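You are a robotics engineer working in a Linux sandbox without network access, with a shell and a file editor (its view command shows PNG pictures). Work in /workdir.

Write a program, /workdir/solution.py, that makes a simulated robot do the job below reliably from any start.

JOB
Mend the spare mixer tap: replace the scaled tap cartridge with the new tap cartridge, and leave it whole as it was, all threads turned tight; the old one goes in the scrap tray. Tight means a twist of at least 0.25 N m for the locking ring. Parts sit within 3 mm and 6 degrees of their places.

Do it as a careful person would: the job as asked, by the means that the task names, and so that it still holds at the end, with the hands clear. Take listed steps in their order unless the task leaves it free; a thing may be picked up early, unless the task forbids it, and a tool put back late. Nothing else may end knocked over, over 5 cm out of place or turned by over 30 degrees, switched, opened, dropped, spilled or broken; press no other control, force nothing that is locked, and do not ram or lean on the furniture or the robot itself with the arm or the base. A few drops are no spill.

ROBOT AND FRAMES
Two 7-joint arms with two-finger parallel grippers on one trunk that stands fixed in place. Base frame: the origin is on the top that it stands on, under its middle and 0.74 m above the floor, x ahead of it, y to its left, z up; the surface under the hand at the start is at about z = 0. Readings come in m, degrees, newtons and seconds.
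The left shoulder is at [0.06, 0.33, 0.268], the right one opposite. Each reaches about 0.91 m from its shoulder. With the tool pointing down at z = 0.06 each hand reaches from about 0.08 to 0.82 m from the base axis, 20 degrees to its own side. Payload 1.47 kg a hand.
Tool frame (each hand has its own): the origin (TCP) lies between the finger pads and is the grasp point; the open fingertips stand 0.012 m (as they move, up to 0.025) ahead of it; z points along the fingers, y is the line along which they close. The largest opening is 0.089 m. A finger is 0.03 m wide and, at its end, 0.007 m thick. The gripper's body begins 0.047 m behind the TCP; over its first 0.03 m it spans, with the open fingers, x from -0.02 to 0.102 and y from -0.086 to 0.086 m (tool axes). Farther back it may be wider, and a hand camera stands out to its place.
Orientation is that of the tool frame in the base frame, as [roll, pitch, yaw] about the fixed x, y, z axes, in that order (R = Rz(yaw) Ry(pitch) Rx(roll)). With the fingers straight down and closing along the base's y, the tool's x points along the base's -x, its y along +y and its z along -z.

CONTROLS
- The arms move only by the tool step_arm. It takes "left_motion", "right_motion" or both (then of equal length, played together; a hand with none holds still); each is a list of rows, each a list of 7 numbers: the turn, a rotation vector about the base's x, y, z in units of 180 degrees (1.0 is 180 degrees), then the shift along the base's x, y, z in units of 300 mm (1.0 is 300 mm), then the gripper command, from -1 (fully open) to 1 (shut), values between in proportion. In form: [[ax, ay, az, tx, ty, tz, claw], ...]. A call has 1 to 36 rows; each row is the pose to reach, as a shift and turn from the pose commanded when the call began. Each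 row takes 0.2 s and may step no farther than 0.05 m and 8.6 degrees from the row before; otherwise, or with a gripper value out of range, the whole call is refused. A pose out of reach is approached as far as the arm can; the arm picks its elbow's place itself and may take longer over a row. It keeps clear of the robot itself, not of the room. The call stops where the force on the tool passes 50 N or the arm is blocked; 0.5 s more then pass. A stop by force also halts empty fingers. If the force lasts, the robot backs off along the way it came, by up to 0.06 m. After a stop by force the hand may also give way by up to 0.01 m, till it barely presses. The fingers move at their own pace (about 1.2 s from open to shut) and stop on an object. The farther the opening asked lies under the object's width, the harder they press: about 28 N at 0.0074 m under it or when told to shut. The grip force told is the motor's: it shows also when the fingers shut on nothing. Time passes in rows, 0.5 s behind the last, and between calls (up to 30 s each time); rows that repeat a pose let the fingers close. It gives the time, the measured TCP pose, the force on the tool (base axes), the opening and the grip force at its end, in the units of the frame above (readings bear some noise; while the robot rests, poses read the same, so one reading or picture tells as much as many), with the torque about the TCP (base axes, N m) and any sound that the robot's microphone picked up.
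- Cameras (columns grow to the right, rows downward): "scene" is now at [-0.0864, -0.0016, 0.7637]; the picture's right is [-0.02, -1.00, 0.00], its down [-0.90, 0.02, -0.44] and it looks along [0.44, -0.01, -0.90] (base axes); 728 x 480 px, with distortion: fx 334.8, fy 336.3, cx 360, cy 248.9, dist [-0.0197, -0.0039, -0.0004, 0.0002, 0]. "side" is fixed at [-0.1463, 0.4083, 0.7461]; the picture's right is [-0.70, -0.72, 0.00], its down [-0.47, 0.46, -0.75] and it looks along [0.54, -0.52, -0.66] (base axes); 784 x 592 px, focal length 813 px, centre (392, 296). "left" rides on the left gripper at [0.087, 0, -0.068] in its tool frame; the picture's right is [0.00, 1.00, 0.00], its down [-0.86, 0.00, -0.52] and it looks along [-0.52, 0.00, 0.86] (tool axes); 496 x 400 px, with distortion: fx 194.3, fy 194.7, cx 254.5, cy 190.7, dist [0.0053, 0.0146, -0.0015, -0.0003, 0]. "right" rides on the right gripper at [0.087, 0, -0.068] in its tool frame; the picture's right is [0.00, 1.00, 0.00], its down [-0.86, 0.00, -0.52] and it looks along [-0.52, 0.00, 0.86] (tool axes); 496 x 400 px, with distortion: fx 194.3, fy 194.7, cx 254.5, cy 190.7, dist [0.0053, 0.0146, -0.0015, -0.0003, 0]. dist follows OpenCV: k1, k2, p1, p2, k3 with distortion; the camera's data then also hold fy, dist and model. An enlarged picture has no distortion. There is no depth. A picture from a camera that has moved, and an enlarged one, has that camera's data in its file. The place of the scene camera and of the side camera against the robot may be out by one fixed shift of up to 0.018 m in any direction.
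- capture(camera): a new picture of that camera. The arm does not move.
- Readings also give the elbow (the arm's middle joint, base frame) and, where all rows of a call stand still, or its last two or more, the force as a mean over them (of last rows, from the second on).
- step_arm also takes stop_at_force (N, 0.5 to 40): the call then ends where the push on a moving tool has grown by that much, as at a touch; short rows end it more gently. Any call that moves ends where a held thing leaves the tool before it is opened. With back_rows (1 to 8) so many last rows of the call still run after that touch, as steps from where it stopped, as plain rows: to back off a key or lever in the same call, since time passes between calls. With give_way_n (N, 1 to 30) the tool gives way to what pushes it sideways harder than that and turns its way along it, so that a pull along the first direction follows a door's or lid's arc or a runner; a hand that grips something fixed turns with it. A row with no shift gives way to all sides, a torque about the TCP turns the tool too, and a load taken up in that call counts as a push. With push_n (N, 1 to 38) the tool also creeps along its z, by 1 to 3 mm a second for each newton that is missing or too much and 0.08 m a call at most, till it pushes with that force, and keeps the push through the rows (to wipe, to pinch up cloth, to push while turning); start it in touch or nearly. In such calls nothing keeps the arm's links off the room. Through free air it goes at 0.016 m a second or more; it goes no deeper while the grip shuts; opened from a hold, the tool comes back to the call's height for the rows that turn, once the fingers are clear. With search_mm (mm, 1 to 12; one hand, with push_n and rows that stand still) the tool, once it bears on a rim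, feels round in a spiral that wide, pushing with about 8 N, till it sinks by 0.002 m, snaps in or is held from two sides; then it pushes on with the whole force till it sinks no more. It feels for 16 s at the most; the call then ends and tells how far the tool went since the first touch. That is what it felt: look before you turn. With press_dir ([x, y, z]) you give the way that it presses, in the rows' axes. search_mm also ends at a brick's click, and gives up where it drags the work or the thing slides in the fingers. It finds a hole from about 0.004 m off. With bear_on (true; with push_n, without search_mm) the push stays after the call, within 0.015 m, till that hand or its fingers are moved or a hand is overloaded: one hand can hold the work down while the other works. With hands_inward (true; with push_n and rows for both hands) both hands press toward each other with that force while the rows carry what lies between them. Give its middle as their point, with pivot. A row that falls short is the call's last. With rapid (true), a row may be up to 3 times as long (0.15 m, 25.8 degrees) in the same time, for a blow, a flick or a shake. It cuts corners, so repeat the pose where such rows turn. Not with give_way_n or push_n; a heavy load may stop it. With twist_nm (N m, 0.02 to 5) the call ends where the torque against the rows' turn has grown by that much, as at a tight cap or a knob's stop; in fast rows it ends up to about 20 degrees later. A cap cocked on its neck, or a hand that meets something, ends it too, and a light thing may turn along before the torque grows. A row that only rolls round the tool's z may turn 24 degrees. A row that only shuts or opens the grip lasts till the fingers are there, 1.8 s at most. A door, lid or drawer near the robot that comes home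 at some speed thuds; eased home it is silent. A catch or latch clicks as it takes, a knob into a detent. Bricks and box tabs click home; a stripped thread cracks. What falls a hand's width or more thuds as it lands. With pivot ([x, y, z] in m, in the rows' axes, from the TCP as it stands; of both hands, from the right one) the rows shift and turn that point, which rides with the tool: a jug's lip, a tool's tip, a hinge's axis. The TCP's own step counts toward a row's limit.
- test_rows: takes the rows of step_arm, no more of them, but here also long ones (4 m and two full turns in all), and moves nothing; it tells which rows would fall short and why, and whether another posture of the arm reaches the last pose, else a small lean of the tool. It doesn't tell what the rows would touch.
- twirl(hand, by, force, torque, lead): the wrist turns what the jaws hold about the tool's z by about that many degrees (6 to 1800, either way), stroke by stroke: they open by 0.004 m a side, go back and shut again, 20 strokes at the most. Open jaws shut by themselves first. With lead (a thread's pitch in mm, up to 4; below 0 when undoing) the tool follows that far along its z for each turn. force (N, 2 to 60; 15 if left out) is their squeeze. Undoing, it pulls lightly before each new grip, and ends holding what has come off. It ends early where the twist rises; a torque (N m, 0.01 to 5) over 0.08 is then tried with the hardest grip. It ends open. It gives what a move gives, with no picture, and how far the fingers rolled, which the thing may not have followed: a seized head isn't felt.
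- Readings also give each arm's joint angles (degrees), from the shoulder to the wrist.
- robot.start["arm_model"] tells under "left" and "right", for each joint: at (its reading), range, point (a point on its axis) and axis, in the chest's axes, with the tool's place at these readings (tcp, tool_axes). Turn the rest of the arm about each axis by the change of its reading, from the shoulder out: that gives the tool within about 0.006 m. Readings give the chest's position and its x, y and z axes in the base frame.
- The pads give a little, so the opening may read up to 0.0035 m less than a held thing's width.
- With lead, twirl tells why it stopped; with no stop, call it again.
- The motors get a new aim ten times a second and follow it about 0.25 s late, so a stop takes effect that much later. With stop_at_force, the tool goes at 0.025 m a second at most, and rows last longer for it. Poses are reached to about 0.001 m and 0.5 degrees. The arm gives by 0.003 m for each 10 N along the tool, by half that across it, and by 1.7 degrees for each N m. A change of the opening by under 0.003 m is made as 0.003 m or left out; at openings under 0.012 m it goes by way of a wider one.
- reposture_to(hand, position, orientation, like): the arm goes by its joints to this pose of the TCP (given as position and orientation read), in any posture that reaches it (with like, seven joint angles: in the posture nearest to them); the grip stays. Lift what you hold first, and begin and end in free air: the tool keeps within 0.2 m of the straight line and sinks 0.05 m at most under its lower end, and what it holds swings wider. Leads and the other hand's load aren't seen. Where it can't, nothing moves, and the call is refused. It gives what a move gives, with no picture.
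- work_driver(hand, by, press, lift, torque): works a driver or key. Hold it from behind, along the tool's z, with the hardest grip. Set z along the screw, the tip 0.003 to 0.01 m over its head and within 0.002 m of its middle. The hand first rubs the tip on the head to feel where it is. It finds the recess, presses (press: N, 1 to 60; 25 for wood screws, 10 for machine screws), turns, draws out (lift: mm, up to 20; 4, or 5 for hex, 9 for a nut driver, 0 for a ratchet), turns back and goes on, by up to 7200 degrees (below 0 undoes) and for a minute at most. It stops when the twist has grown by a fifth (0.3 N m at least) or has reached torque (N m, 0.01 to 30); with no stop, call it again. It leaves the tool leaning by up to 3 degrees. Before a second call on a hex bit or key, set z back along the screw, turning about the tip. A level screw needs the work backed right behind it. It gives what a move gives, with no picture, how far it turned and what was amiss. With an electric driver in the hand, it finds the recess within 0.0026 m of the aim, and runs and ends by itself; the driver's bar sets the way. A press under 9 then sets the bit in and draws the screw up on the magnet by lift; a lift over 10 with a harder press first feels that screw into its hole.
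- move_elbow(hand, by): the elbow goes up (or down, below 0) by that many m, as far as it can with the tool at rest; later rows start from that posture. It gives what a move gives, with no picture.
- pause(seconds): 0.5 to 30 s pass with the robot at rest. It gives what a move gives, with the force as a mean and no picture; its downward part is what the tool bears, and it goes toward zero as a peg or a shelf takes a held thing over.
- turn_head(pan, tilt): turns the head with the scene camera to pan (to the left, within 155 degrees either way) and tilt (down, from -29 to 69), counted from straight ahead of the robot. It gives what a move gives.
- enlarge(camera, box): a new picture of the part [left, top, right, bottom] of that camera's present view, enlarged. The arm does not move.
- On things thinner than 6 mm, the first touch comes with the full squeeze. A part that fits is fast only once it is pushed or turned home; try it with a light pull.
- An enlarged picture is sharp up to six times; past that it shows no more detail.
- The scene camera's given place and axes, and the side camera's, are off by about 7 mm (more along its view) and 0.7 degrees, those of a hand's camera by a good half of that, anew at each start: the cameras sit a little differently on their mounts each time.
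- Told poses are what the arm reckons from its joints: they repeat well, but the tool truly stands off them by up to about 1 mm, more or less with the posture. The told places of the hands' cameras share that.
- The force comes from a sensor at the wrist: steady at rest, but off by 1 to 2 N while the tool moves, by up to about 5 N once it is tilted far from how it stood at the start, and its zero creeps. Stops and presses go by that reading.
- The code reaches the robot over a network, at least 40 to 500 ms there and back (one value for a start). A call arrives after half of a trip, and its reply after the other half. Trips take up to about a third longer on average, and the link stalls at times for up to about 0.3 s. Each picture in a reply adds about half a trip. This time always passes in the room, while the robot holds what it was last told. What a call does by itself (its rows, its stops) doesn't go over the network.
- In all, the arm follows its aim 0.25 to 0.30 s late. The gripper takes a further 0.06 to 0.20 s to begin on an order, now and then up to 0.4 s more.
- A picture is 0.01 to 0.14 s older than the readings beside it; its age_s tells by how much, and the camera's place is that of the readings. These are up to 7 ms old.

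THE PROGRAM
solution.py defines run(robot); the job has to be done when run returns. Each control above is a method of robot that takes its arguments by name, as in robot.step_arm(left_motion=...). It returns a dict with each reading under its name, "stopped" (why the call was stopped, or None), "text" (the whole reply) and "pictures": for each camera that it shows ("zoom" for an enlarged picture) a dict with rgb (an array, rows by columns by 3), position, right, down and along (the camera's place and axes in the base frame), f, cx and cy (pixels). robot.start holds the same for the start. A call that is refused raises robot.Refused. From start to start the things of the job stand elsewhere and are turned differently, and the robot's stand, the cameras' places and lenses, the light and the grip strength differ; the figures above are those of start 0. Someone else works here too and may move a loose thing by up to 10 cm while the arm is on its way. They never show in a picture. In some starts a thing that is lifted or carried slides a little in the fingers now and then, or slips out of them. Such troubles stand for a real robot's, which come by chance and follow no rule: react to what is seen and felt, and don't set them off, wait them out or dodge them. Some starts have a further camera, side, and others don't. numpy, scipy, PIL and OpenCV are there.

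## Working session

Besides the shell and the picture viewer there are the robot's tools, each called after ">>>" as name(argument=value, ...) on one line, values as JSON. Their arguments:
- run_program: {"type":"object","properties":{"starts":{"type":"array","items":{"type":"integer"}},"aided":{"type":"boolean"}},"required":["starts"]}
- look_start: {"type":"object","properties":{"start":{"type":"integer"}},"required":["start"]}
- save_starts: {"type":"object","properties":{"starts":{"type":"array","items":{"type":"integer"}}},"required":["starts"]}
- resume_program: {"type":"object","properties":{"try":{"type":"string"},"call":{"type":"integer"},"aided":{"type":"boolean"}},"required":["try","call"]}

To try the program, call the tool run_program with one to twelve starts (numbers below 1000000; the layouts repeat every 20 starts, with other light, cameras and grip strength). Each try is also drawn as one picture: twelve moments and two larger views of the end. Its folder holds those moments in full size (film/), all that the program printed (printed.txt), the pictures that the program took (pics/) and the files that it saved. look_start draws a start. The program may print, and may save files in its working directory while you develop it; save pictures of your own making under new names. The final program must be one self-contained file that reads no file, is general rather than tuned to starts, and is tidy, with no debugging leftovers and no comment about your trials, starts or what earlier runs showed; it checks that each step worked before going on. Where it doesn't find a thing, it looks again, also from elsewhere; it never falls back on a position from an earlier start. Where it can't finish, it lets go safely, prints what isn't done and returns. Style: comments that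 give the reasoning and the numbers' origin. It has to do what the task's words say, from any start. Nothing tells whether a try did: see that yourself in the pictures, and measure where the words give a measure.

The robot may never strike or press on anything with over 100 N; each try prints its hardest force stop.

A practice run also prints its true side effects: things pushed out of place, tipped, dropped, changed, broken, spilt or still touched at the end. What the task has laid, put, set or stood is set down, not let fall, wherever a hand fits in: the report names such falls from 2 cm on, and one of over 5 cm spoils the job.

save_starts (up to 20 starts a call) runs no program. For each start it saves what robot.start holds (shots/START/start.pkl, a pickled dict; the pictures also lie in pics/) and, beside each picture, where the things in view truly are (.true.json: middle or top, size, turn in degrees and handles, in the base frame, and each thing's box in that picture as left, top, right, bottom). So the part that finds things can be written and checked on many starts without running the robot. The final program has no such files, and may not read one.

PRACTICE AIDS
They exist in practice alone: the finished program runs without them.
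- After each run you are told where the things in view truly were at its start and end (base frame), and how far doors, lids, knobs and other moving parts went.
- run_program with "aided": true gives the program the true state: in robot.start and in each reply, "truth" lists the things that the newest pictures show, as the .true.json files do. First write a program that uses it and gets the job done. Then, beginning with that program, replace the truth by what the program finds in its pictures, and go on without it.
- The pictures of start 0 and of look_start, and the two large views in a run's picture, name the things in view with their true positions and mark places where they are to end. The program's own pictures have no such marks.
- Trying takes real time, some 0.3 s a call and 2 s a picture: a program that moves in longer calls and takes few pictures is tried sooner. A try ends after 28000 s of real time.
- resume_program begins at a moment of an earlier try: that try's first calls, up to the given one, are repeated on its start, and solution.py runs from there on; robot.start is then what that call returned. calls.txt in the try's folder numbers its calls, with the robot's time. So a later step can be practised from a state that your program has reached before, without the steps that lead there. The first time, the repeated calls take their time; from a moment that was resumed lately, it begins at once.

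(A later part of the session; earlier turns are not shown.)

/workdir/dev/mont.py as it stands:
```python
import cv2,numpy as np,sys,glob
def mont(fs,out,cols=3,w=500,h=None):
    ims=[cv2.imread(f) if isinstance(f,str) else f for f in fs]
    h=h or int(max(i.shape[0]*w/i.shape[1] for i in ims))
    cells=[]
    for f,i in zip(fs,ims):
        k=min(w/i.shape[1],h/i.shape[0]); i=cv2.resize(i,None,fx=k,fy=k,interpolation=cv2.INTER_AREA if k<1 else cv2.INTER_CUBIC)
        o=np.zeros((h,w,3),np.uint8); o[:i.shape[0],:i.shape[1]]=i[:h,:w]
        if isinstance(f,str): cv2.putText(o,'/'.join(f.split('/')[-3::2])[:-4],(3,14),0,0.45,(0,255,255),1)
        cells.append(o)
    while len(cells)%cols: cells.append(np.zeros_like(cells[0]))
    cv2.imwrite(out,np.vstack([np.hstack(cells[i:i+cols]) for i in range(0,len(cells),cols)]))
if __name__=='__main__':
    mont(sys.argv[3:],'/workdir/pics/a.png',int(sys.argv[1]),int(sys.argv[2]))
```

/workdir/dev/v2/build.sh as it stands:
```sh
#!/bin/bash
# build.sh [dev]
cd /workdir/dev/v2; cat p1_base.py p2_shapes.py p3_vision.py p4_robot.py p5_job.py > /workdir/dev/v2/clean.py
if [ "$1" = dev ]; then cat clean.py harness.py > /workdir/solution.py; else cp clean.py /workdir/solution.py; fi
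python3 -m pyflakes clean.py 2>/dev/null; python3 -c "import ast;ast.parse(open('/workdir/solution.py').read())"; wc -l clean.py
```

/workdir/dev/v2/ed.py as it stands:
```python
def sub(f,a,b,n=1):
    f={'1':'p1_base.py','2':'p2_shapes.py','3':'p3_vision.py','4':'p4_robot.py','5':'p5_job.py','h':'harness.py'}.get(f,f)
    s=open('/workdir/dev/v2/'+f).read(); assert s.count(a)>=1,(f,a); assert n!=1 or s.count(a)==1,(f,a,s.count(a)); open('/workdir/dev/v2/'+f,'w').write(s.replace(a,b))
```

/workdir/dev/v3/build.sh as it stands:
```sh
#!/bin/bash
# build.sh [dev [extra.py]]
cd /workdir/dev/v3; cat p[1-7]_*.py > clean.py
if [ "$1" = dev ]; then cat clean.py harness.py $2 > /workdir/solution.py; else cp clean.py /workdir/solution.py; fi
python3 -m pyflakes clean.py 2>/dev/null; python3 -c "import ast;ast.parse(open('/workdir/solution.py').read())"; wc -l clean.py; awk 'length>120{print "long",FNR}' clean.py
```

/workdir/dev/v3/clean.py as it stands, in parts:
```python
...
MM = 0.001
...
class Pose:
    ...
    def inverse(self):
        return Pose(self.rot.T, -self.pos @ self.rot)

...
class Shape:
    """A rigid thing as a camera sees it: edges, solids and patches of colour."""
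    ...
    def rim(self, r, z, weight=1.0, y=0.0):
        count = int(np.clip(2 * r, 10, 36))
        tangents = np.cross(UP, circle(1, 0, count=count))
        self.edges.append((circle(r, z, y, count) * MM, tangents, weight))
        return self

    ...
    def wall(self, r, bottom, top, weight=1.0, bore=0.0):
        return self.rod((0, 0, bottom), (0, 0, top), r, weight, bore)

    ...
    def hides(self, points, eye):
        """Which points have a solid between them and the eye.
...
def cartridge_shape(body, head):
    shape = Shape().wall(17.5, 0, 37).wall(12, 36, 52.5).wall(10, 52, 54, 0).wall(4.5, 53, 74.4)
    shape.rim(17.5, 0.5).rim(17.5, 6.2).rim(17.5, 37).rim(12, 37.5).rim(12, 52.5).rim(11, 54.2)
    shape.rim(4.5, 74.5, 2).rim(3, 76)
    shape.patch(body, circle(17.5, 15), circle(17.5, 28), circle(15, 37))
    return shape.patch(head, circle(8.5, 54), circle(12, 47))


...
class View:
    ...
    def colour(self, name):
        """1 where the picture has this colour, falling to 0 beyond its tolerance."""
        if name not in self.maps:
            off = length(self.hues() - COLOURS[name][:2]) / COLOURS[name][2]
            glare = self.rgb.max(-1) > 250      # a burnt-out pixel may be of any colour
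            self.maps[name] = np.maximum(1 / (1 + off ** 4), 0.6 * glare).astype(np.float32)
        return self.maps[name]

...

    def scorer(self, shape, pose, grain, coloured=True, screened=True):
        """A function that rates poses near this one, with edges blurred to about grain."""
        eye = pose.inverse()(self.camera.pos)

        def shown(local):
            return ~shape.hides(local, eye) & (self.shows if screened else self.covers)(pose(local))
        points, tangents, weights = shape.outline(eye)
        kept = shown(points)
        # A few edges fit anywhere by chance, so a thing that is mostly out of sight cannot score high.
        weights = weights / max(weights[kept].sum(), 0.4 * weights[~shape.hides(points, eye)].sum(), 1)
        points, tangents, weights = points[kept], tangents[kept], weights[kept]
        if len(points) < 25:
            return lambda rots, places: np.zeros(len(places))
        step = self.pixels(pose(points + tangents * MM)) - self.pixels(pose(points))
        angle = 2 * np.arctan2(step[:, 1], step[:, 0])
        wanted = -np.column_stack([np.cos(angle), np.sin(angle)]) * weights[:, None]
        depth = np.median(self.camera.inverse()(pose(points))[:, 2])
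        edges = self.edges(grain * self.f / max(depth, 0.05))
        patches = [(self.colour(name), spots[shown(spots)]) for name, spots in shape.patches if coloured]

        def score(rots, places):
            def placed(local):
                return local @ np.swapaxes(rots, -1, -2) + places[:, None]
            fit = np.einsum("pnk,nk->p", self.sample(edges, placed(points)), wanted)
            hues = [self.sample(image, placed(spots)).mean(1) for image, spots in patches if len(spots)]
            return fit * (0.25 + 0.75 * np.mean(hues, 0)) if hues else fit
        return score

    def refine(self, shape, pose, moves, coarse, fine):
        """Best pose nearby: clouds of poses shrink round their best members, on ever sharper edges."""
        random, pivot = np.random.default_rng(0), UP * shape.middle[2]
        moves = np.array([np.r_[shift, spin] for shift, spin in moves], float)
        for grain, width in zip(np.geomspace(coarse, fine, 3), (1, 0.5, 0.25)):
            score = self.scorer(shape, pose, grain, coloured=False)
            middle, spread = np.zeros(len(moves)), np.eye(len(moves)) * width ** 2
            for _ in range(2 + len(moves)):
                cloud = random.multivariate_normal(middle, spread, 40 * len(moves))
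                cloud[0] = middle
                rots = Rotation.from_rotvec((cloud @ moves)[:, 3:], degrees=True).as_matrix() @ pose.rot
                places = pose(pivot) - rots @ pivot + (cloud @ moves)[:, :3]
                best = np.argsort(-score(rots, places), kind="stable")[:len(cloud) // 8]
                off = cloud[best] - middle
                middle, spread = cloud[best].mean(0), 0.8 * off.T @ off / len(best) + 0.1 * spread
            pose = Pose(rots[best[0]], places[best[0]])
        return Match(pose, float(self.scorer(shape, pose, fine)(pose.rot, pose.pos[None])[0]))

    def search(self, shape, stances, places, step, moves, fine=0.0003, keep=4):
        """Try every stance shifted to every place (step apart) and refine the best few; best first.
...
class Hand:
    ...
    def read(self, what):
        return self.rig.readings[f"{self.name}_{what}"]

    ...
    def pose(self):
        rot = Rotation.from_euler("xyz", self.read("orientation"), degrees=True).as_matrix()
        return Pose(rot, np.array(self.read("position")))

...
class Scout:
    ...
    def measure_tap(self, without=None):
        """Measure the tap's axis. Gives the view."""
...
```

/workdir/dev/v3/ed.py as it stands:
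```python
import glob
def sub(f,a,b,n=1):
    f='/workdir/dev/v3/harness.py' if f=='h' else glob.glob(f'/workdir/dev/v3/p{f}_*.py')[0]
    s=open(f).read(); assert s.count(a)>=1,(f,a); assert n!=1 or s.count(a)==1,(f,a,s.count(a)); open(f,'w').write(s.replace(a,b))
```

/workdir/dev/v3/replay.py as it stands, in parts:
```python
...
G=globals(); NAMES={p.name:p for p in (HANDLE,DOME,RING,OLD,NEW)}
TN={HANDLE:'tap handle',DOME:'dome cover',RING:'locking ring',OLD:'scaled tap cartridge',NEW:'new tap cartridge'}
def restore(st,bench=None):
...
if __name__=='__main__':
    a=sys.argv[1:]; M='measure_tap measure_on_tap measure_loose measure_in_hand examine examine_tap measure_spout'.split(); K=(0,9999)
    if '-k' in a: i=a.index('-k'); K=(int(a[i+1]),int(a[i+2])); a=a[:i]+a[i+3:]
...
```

```bash
cd /workdir/dev/v3; python3 - <<'E'
from ed import sub
sub('2','''    shape = Shape().wall(17.5, 0, 37).wall(12, 36, 52.5).wall(10, 52, 54, 0).wall(4.5, 53, 74.4)
    shape.rim(17.5, 0.5).rim(17.5, 6.2).rim(17.5, 37).rim(12, 37.5).rim(12, 52.5).rim(11, 54.2)
    shape.rim(4.5, 74.5, 2).rim(3, 76)
''','''    shape = Shape().wall(16, 0, 2, 0).wall(17.5, 1, 37).wall(12, 36, 52.5).wall(10, 52, 54, 0).wall(4.5, 53, 74.4)
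    shape.rim(16, 0).rim(17.5, 1.2, 0.5).rim(17.5, 3.7, 0.7).rim(17.5, 6.2, 0.7).rim(17.5, 37)
    shape.rim(12, 37.5).rim(12, 52.5).rim(11, 54.2).rim(4.5, 74.5, 2).rim(3, 76)
''')
sub('3','''    def scorer(self, shape, pose, grain, coloured=True, screened=True):
        """A function that rates poses near this one, with edges blurred to about grain."""
        eye = pose.inverse()(self.camera.pos)

        def shown(local):
            return ~shape.hides(local, eye) & (self.shows if screened else self.covers)(pose(local))
        points, tangents, weights = shape.outline(eye)
        kept = shown(points)
        # A few edges fit anywhere by chance, so a thing that is mostly out of sight cannot score high.
        weights = weights / max(weights[kept].sum(), 0.4 * weights[~shape.hides(points, eye)].sum(), 1)
        points, tangents, weights = points[kept], tangents[kept], weights[kept]
        if len(points) < 25:
            return lambda rots, places: np.zeros(len(places))
        step = self.pixels(pose(points + tangents * MM)) - self.pixels(pose(points))
        angle = 2 * np.arctan2(step[:, 1], step[:, 0])
        wanted = -np.column_stack([np.cos(angle), np.sin(angle)]) * weights[:, None]
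        depth = np.median(self.camera.inverse()(pose(points))[:, 2])
        edges = self.edges(grain * self.f / max(depth, 0.05))
        patches = [(self.colour(name), spots[shown(spots)]) for name, spots in shape.patches if coloured]
''','''    def scorer(self, shape, pose, grain, judging=True, screened=True):
        """A function that rates poses near this one, with edges blurred to about grain.

        In judging, colours count too, and the scores of unlike poses can be compared.
        """
        eye = pose.inverse()(self.camera.pos)
        scale = self.f / max(self.camera.inverse()(pose(shape.middle))[2], 0.05)

        def shown(local):
            return (self.shows if screened else self.covers)(pose(local))
        outline = shape.outline(eye)
        points, tangents, weights = (column[~shape.hides(outline[0], eye)] for column in outline)
        pixels, kept = self.pixels(pose(points)), shown(points)
        if kept.sum() < 25:
            return lambda rots, places: np.zeros(len(places))
        if judging:     # edges that fall together in the picture count once
            _, cells, counts = np.unique(pixels // (0.004 * scale) @ (1, 1e4), return_inverse=True, return_counts=True)
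            weights = weights / counts[cells]
        # A few edges fit anywhere by chance, so a thing that shows few cannot score high.
        weights = weights * kept / (max(weights[kept].sum(), 0.4 * weights.sum()) + 4)
        step = self.pixels(pose(points + tangents * MM)) - pixels
        angle = 2 * np.arctan2(step[:, 1], step[:, 0])
        points, wanted = points[kept], (-np.column_stack([np.cos(angle), np.sin(angle)]) * weights[:, None])[kept]
        edges = self.edges(grain * scale)
        patches = [(self.colour(name), spots[shown(spots) & ~shape.hides(spots, eye)])
                   for name, spots in shape.patches if judging]
''')
sub('3','coloured=False','judging=False')
E
./build.sh dev drops.py; python3 replay.py 025_start3 > /tmp/r3.txt & python3 replay.py 025_start0 -k 0 150 > /tmp/r0.txt; wait; cut -c1-210 /tmp/r0.txt /tmp/r3.txt | sed 's/measure_//; s/cartridge//'
```

```text
1850 clean.py
_start0 45 loose new  | old (340.3,223.9,4.0|0.0,0.0) s=0.72 | new (340.3,223.9,4.0|0.0,0.0) s=0.66 | err [1.3, -0.1, -0.0] tilt 0.0 0.3s
_start0 60 examine new  | old (326.4,232.2,18.0|-120.9,87.5) s=0.51 | new (327.4,230.6,23.4|-121.4,90.9) s=0.67 | err [1.0, -0.6, 1.8] tilt 0.9 2.9s
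_start0 61 examine new  | old (327.5,229.0,28.6|-121.4,92.2) s=0.58 | new (327.4,230.3,24.1|-121.4,90.8) s=0.61 | err [1.0, -0.8, 2.6] tilt 0.8 2.9s
_start0 66 loose new  | old (327.4,230.6,24.1|-121.4,96.1) s=0.62 | new (329.4,228.8,25.7|-122.0,96.7) s=0.53 | err [3.8, -1.7, 0.3] tilt 6.7 0.4s
_start0 72 in_hand new  | old (322.7,235.5,232.8|-121.3,117.8) s=0.69 | new (324.7,232.8,233.0|-121.3,118.8) s=0.47 | err [2.9, 0.5, -18.3] tilt 28.8 0.4s
_start0 77 in_hand new  | old (351.1,-5.8,351.1|-0.5,84.8) s=0.60 | new (350.7,2.1,348.9|-0.5,71.9) s=0.46 | err [0.4, -6.0, -9.3] tilt 17.9 0.3s
_start0 97 in_hand new  | old (236.3,82.2,282.3|117.2,140.2) s=0.56 | new (229.9,79.7,291.6|117.2,141.1) s=0.44 | err [-7.8, -3.5, -14.0] tilt 30.1 0.4s
_start0 105 in_hand new  | old (350.2,-4.7,350.6|-0.4,84.1) s=0.62 | new (350.8,-0.3,349.0|-0.4,79.1) s=0.42 | err [0.5, -10.6, -13.8] tilt 28.1 0.4s
_start0 136 in_hand new  | old (237.4,82.6,278.9|117.5,149.1) s=0.57 | new (231.7,79.2,285.9|117.3,134.5) s=0.41 | err [-3.1, -1.5, -17.8] tilt 26.5 0.4s
_start0 144 in_hand new  | old (351.2,-18.0,353.5|-0.7,73.1) s=0.62 | new (351.1,-9.4,349.4|-0.7,68.9) s=0.44 | err [0.6, -17.8, -12.9] tilt 35.9 0.4s
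_start3 50 loose new  | old (314.4,369.7,4.0|0.0,0.0) s=0.75 | new (314.5,369.7,4.0|0.0,0.0) s=0.70 | err [-0.5, -0.3, -0.0] tilt 0.0 0.3s
_start3 67 examine new  | old (304.8,383.2,22.7|-155.0,90.8) s=0.76 | new (304.9,382.8,23.2|-155.0,90.3) s=0.80 | err [-1.1, -0.8, 2.0] tilt 0.3 3.0s
_start3 71 loose new  | old (305.0,383.1,21.0|-155.4,90.0) s=0.66 | new (305.0,383.0,21.7|-155.4,90.7) s=0.72 | err [-0.8, -0.5, 0.3] tilt 0.7 0.5s
_start3 77 in_hand new  | old (304.4,383.2,235.4|-155.4,89.2) s=0.63 | new (304.9,383.0,235.6|-155.4,90.0) s=0.66 | err [0.2, -0.4, -0.4] tilt -0.0 0.5s
_start3 84 in_hand new  | old (419.1,389.0,0.5|-29.7,0.1) s=0.62 | new (420.2,389.4,-0.2|-29.7,0.2) s=0.63 | err [0.3, -0.5, -0.2] tilt -0.8 0.5s
_start3 87 loose new  | old (419.3,388.8,0.0|-30.0,0.0) s=0.52 | new (419.6,389.3,0.0|-30.0,0.0) s=0.55 | err [-0.4, -0.7, 0.0] tilt 0.0 0.3s
_start3 92 loose new  | old (420.0,389.7,0.0|-30.0,0.0) s=0.75 | new (420.0,389.7,0.0|-30.0,0.0) s=0.70 | err [0.0, -0.3, 0.0] tilt 0.0 0.3s
_start3 97 in_hand new  | old (419.5,389.1,184.8|-30.0,0.1) s=0.72 | new (419.4,389.8,184.9|-30.0,0.0) s=0.64 | err [-0.6, -0.2, -0.1] tilt 0.0 0.5s
_start3 102 in_hand new  | old (400.0,379.9,-0.6|-120.1,0.3) s=0.68 | new (400.8,380.5,0.4|-120.1,0.4) s=0.66 | err [-0.1, 0.3, 0.4] tilt 0.4 0.5s
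_start3 105 loose new  | old (400.8,379.3,-0.0|-120.0,0.0) s=0.71 | new (400.9,379.3,-0.0|-120.0,0.0) s=0.69 | err [-0.1, -0.7, 0.0] tilt 0.0 0.3s
_start3 112 spout  | old (320.2,179.8,0.0|-81.9,0.0) s=0.73 | new (317.5,180.3,0.0|-81.9,0.0) s=0.67 |  0.3s
_start3 119 on_tap tap handle | old (317.3,180.3,165.9|-82.4,0.0) s=0.94 | new (317.4,180.3,165.9|-82.1,0.0) s=0.78 | err [-0.1, 0.1, -0.6] tilt 0.0 1.4s
_start3 147 examine_tap tap handle | old (307.6,165.6,163.1|72.3,4.9) s=0.20 | new (310.5,170.2,168.1|-75.4,20.4) s=0.21 | err [73.6, -22.7, 132.8] tilt -119.6 7.6s
_start3 152 examine tap handle | old (380.6,281.6,24.1|-102.9,66.4) s=0.45 | new (374.8,213.6,23.8|82.4,100.1) s=0.36 | err [152.0, 86.4, -5.5] tilt -39.9 19.7s
_start3 153 examine tap handle | old (480.2,205.0,32.3|-117.6,126.0) s=0.45 | new (480.5,205.2,31.7|-117.6,126.3) s=0.57 | err [212.6, 27.0, -8.0] tilt -13.7 19.6s
_start3 154 examine tap handle | old (207.7,165.2,35.9|-32.5,141.0) s=0.62 | new (207.7,165.3,35.7|-32.5,140.9) s=0.59 | err [0.5, -1.5, 0.1] tilt -0.1 19.3s
_start3 168 loose tap handle | old (207.2,166.7,34.5|-28.9,146.6) s=0.82 | new (207.2,166.7,34.5|-28.9,146.6) s=0.72 | err [0.9, 1.2, -4.8] tilt 5.6 0.4s
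_start3 173 in_hand tap handle | old (205.4,166.3,253.9|-28.7,137.6) s=0.91 | new (205.4,166.5,253.9|-28.7,137.6) s=0.79 | err [-1.4, 2.2, 3.0] tilt -2.4 0.4s
_start3 181 in_hand tap handle | old (349.1,8.2,363.7|168.5,85.9) s=0.82 | new (349.0,8.2,363.7|168.5,85.9) s=0.72 | err [-1.1, -0.2, -1.4] tilt 2.9 0.4s
_start3 211 loose tap handle | old (439.5,-150.6,0.0|-60.2,0.0) s=0.89 | new (439.5,-150.7,0.0|-60.2,0.0) s=0.84 | err [0.2, -0.7, -0.5] tilt 0.0 0.4s
_start3 218 in_hand tap handle | old (439.4,-150.6,224.5|-60.5,0.3) s=0.81 | new (439.3,-150.7,224.3|-60.2,0.1) s=0.70 | err [-0.0, -0.8, -0.3] tilt 0.1 0.4s
_start3 224 in_hand tap handle | old (470.1,440.6,0.4|29.8,0.4) s=0.88 | new (470.3,440.2,-0.1|29.6,0.4) s=0.75 | err [0.5, -0.2, -0.8] tilt 0.4 0.4s
_start3 227 loose tap handle | old (470.0,439.4,0.0|29.8,0.0) s=0.90 | new (470.0,439.4,-0.0|29.8,0.0) s=0.85 | err [0.0, 0.0, -0.5] tilt 0.0 0.4s
_start3 234 spout  | old (319.4,179.7,0.0|-80.4,0.0) s=0.66 | new (316.1,180.3,0.0|-81.6,0.0) s=0.69 |  0.2s
_start3 242 on_tap dome cover | old (316.2,180.6,134.3|-80.4,0.0) s=0.87 | new (316.2,180.6,134.3|-80.4,0.0) s=0.84 | err [-0.8, -0.4, 0.3] tilt 0.0 0.6s
_start3 270 examine_tap dome cover | old (316.7,179.6,140.2|155.8,9.1) s=0.86 | new None s=0.26 |  0.4s
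_start3 274 on_tap dome cover | old (316.2,180.4,140.6|-83.0,0.0) s=0.28 | new (316.2,180.4,140.6|-83.0,0.0) s=0.31 | err [0.2, -1.6, -0.4] tilt -9.0 0.6s
_start3 284 examine_tap dome cover | old (316.7,179.7,140.1|155.8,8.4) s=0.87 | new None s=0.24 |  0.4s
_start3 288 on_tap dome cover | old (316.3,180.5,140.5|-83.1,0.0) s=0.28 | new None s=0.30 |  0.6s
_start3 298 examine_tap dome cover | old (316.7,179.6,140.3|-92.8,7.7) s=0.86 | new None s=0.28 |  0.4s
_start3 302 on_tap dome cover | old (316.2,180.4,140.2|-83.3,0.0) s=0.31 | new (316.2,180.4,140.2|-83.3,0.0) s=0.35 | err [0.2, -1.6, 0.2] tilt -8.0 0.6s
_start3 312 in_hand dome cover | old (315.7,180.1,223.9|-83.3,0.8) s=0.33 | new None s=0.30 |  0.3s
_start3 317 in_hand dome cover | old (410.0,509.2,3.0|30.0,0.4) s=0.63 | new (409.8,510.1,2.1|30.0,0.2) s=0.63 | err [0.9, 0.1, 0.1] tilt -1.8 0.3s
_start3 320 loose dome cover | old (409.4,509.4,0.0|30.0,0.0) s=0.91 | new (409.4,509.4,0.0|30.0,0.0) s=0.92 | err [-0.6, -0.6, -0.0] tilt 0.0 0.2s
_start3 325 on_tap locking ring | old (316.0,180.2,137.2|-83.3,0.0) s=0.66 | new (316.0,180.2,137.2|-83.3,0.0) s=0.63 | err [-1.0, -0.8, 0.2] tilt 0.0 0.5s
_start3 381 examine_tap locking ring | old (311.8,173.4,149.8|-101.6,17.8) s=0.26 | new (319.0,177.5,127.8|-174.1,16.7) s=0.23 | err [-67.6, -42.9, 111.5] tilt -96.3 1.3s
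_start3 386 examine locking ring | old (368.9,215.7,48.1|103.2,71.8) s=0.42 | new (369.2,215.5,48.0|102.4,71.6) s=0.36 | err [-9.3, -6.9, 25.8] tilt -41.4 1.5s
_start3 387 examine locking ring | old (394.8,224.2,28.4|-90.1,114.1) s=0.61 | new (394.7,224.1,28.8|-90.1,114.1) s=0.56 | err [-0.5, 0.4, 0.1] tilt 1.1 1.7s
_start3 409 examine_tap locking ring | old (311.0,173.4,150.6|-106.0,16.7) s=0.25 | new (319.9,177.9,128.6|-110.3,35.9) s=0.31 | err [-72.4, -45.8, 110.9] tilt -77.1 1.3s
_start3 414 examine locking ring | old (394.7,222.5,30.5|-88.2,112.8) s=0.67 | new (394.7,222.7,29.9|-87.4,112.8) s=0.62 | err [-0.5, -1.1, 1.4] tilt -0.2 1.7s
_start3 426 examine_tap locking ring | old (319.3,177.2,130.2|-115.8,36.0) s=0.27 | new (318.6,175.6,131.7|-81.5,35.4) s=0.24 | err [-73.6, -46.8, 114.1] tilt -77.6 1.3s
_start3 431 examine locking ring | old (395.0,222.8,29.0|-88.7,113.0) s=0.69 | new (395.0,222.7,29.1|-89.3,112.9) s=0.66 | err [-0.2, -1.0, 0.6] tilt -0.1 1.7s
_start3 443 examine_tap locking ring | old (311.6,173.3,150.2|-102.5,17.5) s=0.25 | new (319.9,176.9,128.8|-79.1,35.8) s=0.31 | err [-72.4, -46.0, 111.1] tilt -77.2 1.3s
_start3 448 examine locking ring | old (394.8,223.0,29.0|-83.5,112.8) s=0.64 | new (394.7,222.7,29.9|-83.2,112.8) s=0.63 | err [-0.5, -1.0, 1.4] tilt -0.2 1.7s
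_start3 460 examine_tap locking ring | old (318.5,179.4,133.2|-8.7,20.5) s=0.24 | new (320.7,177.4,127.5|-84.0,35.5) s=0.27 | err [-71.5, -45.2, 109.8] tilt -77.5 1.3s
_start3 465 examine locking ring | old (374.2,208.1,19.3|95.0,85.7) s=0.56 | new (394.8,222.5,31.0|-89.3,112.8) s=0.63 | err [-0.5, -1.2, 2.5] tilt -0.2 1.6s
_start3 477 examine_tap locking ring | old (323.1,175.7,137.1|-114.8,46.9) s=0.23 | new (321.4,178.2,127.3|-105.4,41.9) s=0.27 | err [-71.6, -45.5, 108.9] tilt -71.1 1.3s
_start3 482 examine locking ring | old (394.4,222.9,29.3|-89.4,112.4) s=0.66 | new (394.4,222.9,29.3|-89.7,112.4) s=0.60 | err [-0.9, -0.8, 0.8] tilt -0.6 1.6s
_start3 494 examine_tap locking ring | old (311.2,182.6,128.8|25.4,30.6) s=0.31 | new (320.4,177.1,127.4|-116.9,35.5) s=0.29 | err [-71.9, -45.8, 109.7] tilt -77.5 1.3s
_start3 499 examine locking ring | old (394.4,223.0,29.9|-87.6,112.9) s=0.65 | new (394.5,223.0,29.8|-90.6,112.8) s=0.61 | err [-0.8, -0.7, 1.3] tilt -0.2 1.6s
_start3 508 spout  | old (318.6,179.5,0.0|-80.2,0.0) s=0.52 | new (315.5,180.0,0.0|-80.3,0.0) s=0.50 |  0.2s
_start3 516 on_tap scaled  | old (315.8,180.2,111.3|-80.2,0.0) s=0.38 | new (315.8,180.2,111.4|-80.2,0.0) s=0.40 | err [-0.2, -0.8, -0.6] tilt 0.0 0.5s
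_start3 552 examine_tap scaled  | old (316.3,179.9,133.4|-49.3,0.9) s=0.68 | new (316.4,180.0,133.3|-48.9,0.9) s=0.63 | err [-0.2, -0.3, 0.3] tilt -0.1 1.7s
_start3 556 on_tap scaled  | old (316.0,180.5,132.0|-76.6,0.0) s=0.51 | new (316.0,180.5,132.0|-76.6,0.0) s=0.47 | err [-0.0, 0.5, -1.0] tilt -1.0 0.5s
_start3 590 in_hand scaled  | old (237.0,-103.2,186.2|66.9,1.0) s=0.65 | new (237.8,-102.8,184.9|66.9,0.2) s=0.59 | err [-0.1, 0.2, -1.1] tilt -0.8 0.4s
_start3 595 in_hand scaled  | old (232.8,-106.0,4.0|-30.2,0.5) s=0.69 | new (232.9,-105.2,4.1|-30.2,0.4) s=0.59 | err [-0.2, 0.0, 0.1] tilt -0.6 0.4s
_start3 598 loose scaled  | old (232.8,-106.0,4.0|-30.0,0.0) s=0.79 | new (232.8,-106.0,4.0|-30.0,0.0) s=0.71 | err [-0.2, -1.0, 0.0] tilt 0.0 0.3s
```

```bash
cd /tmp/mock; python3 /workdir/dev/mont.py 3 480 v0152.jpg v0153.jpg v0154.jpg v0270.jpg v0312.jpg v0168.jpg
```

```text
(no output)
```

View /workdir/pics/a.png

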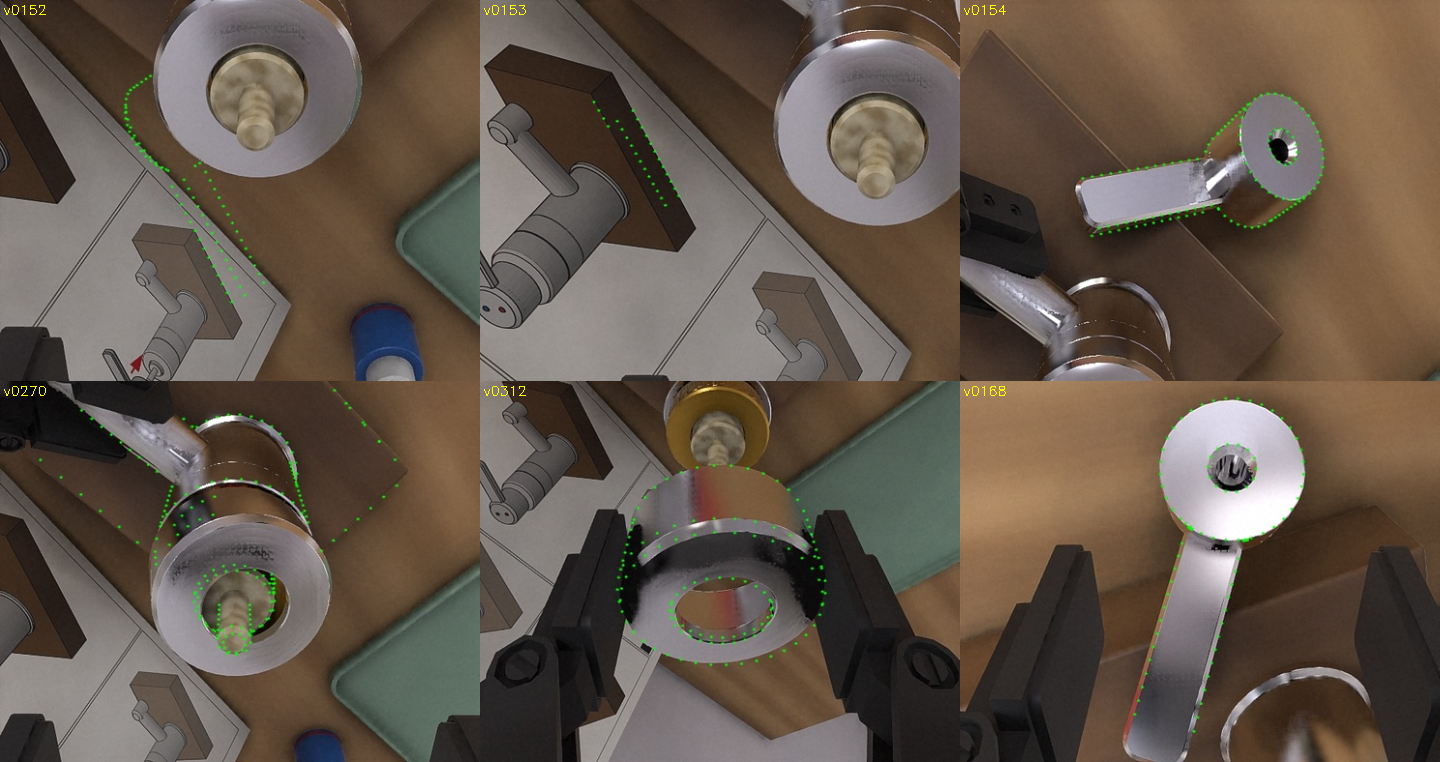

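```bash
cd /workdir/runs; python3 - <<'E'
import glob,re,collections,numpy as np
S=collections.defaultdict(list)
for f in glob.glob('023_*/log.txt')+glob.glob('025_*/log.txt'):
    L=open(f).read().split('\n')
    for i,l in enumerate(L):
        if 'measure_tap(' in l and '~' in L[i+1]:
            m=re.search(r's=([\d.]+)> 2nd ([\d.]+)',L[i+1]); k=re.sub(r'^ *\d+ ','',L[i-1]) if 'on_tap' in L[i-1] else 'plain'
            if m: S[k].append((float(m[1]),float(m[2])))
for k,v in S.items(): v=np.array(v); print(k,len(v),np.percentile(v[:,0],[0,10,50]).round(2),np.percentile(v[:,1],[50,90,100]).round(2))
E
```

```text
measure_on_tap(tap handle) 22 [0.43 0.44 0.72] [0.31 0.36 0.38]
measure_on_tap(dome cover) 23 [0.38 0.4  0.55] [0.11 0.17 0.19]
measure_on_tap(locking ring) 31 [0.3  0.36 0.53] [0.12 0.18 0.2 ]
measure_on_tap(scaled cartridge) 14 [0.43 0.48 0.59] [0.12 0.17 0.19]
plain 46 [0.29 0.46 0.6 ] [0.12 0.17 0.19]
measure_on_tap(new cartridge) 9 [0.51 0.52 0.58] [0.16 0.19 0.2 ]
```

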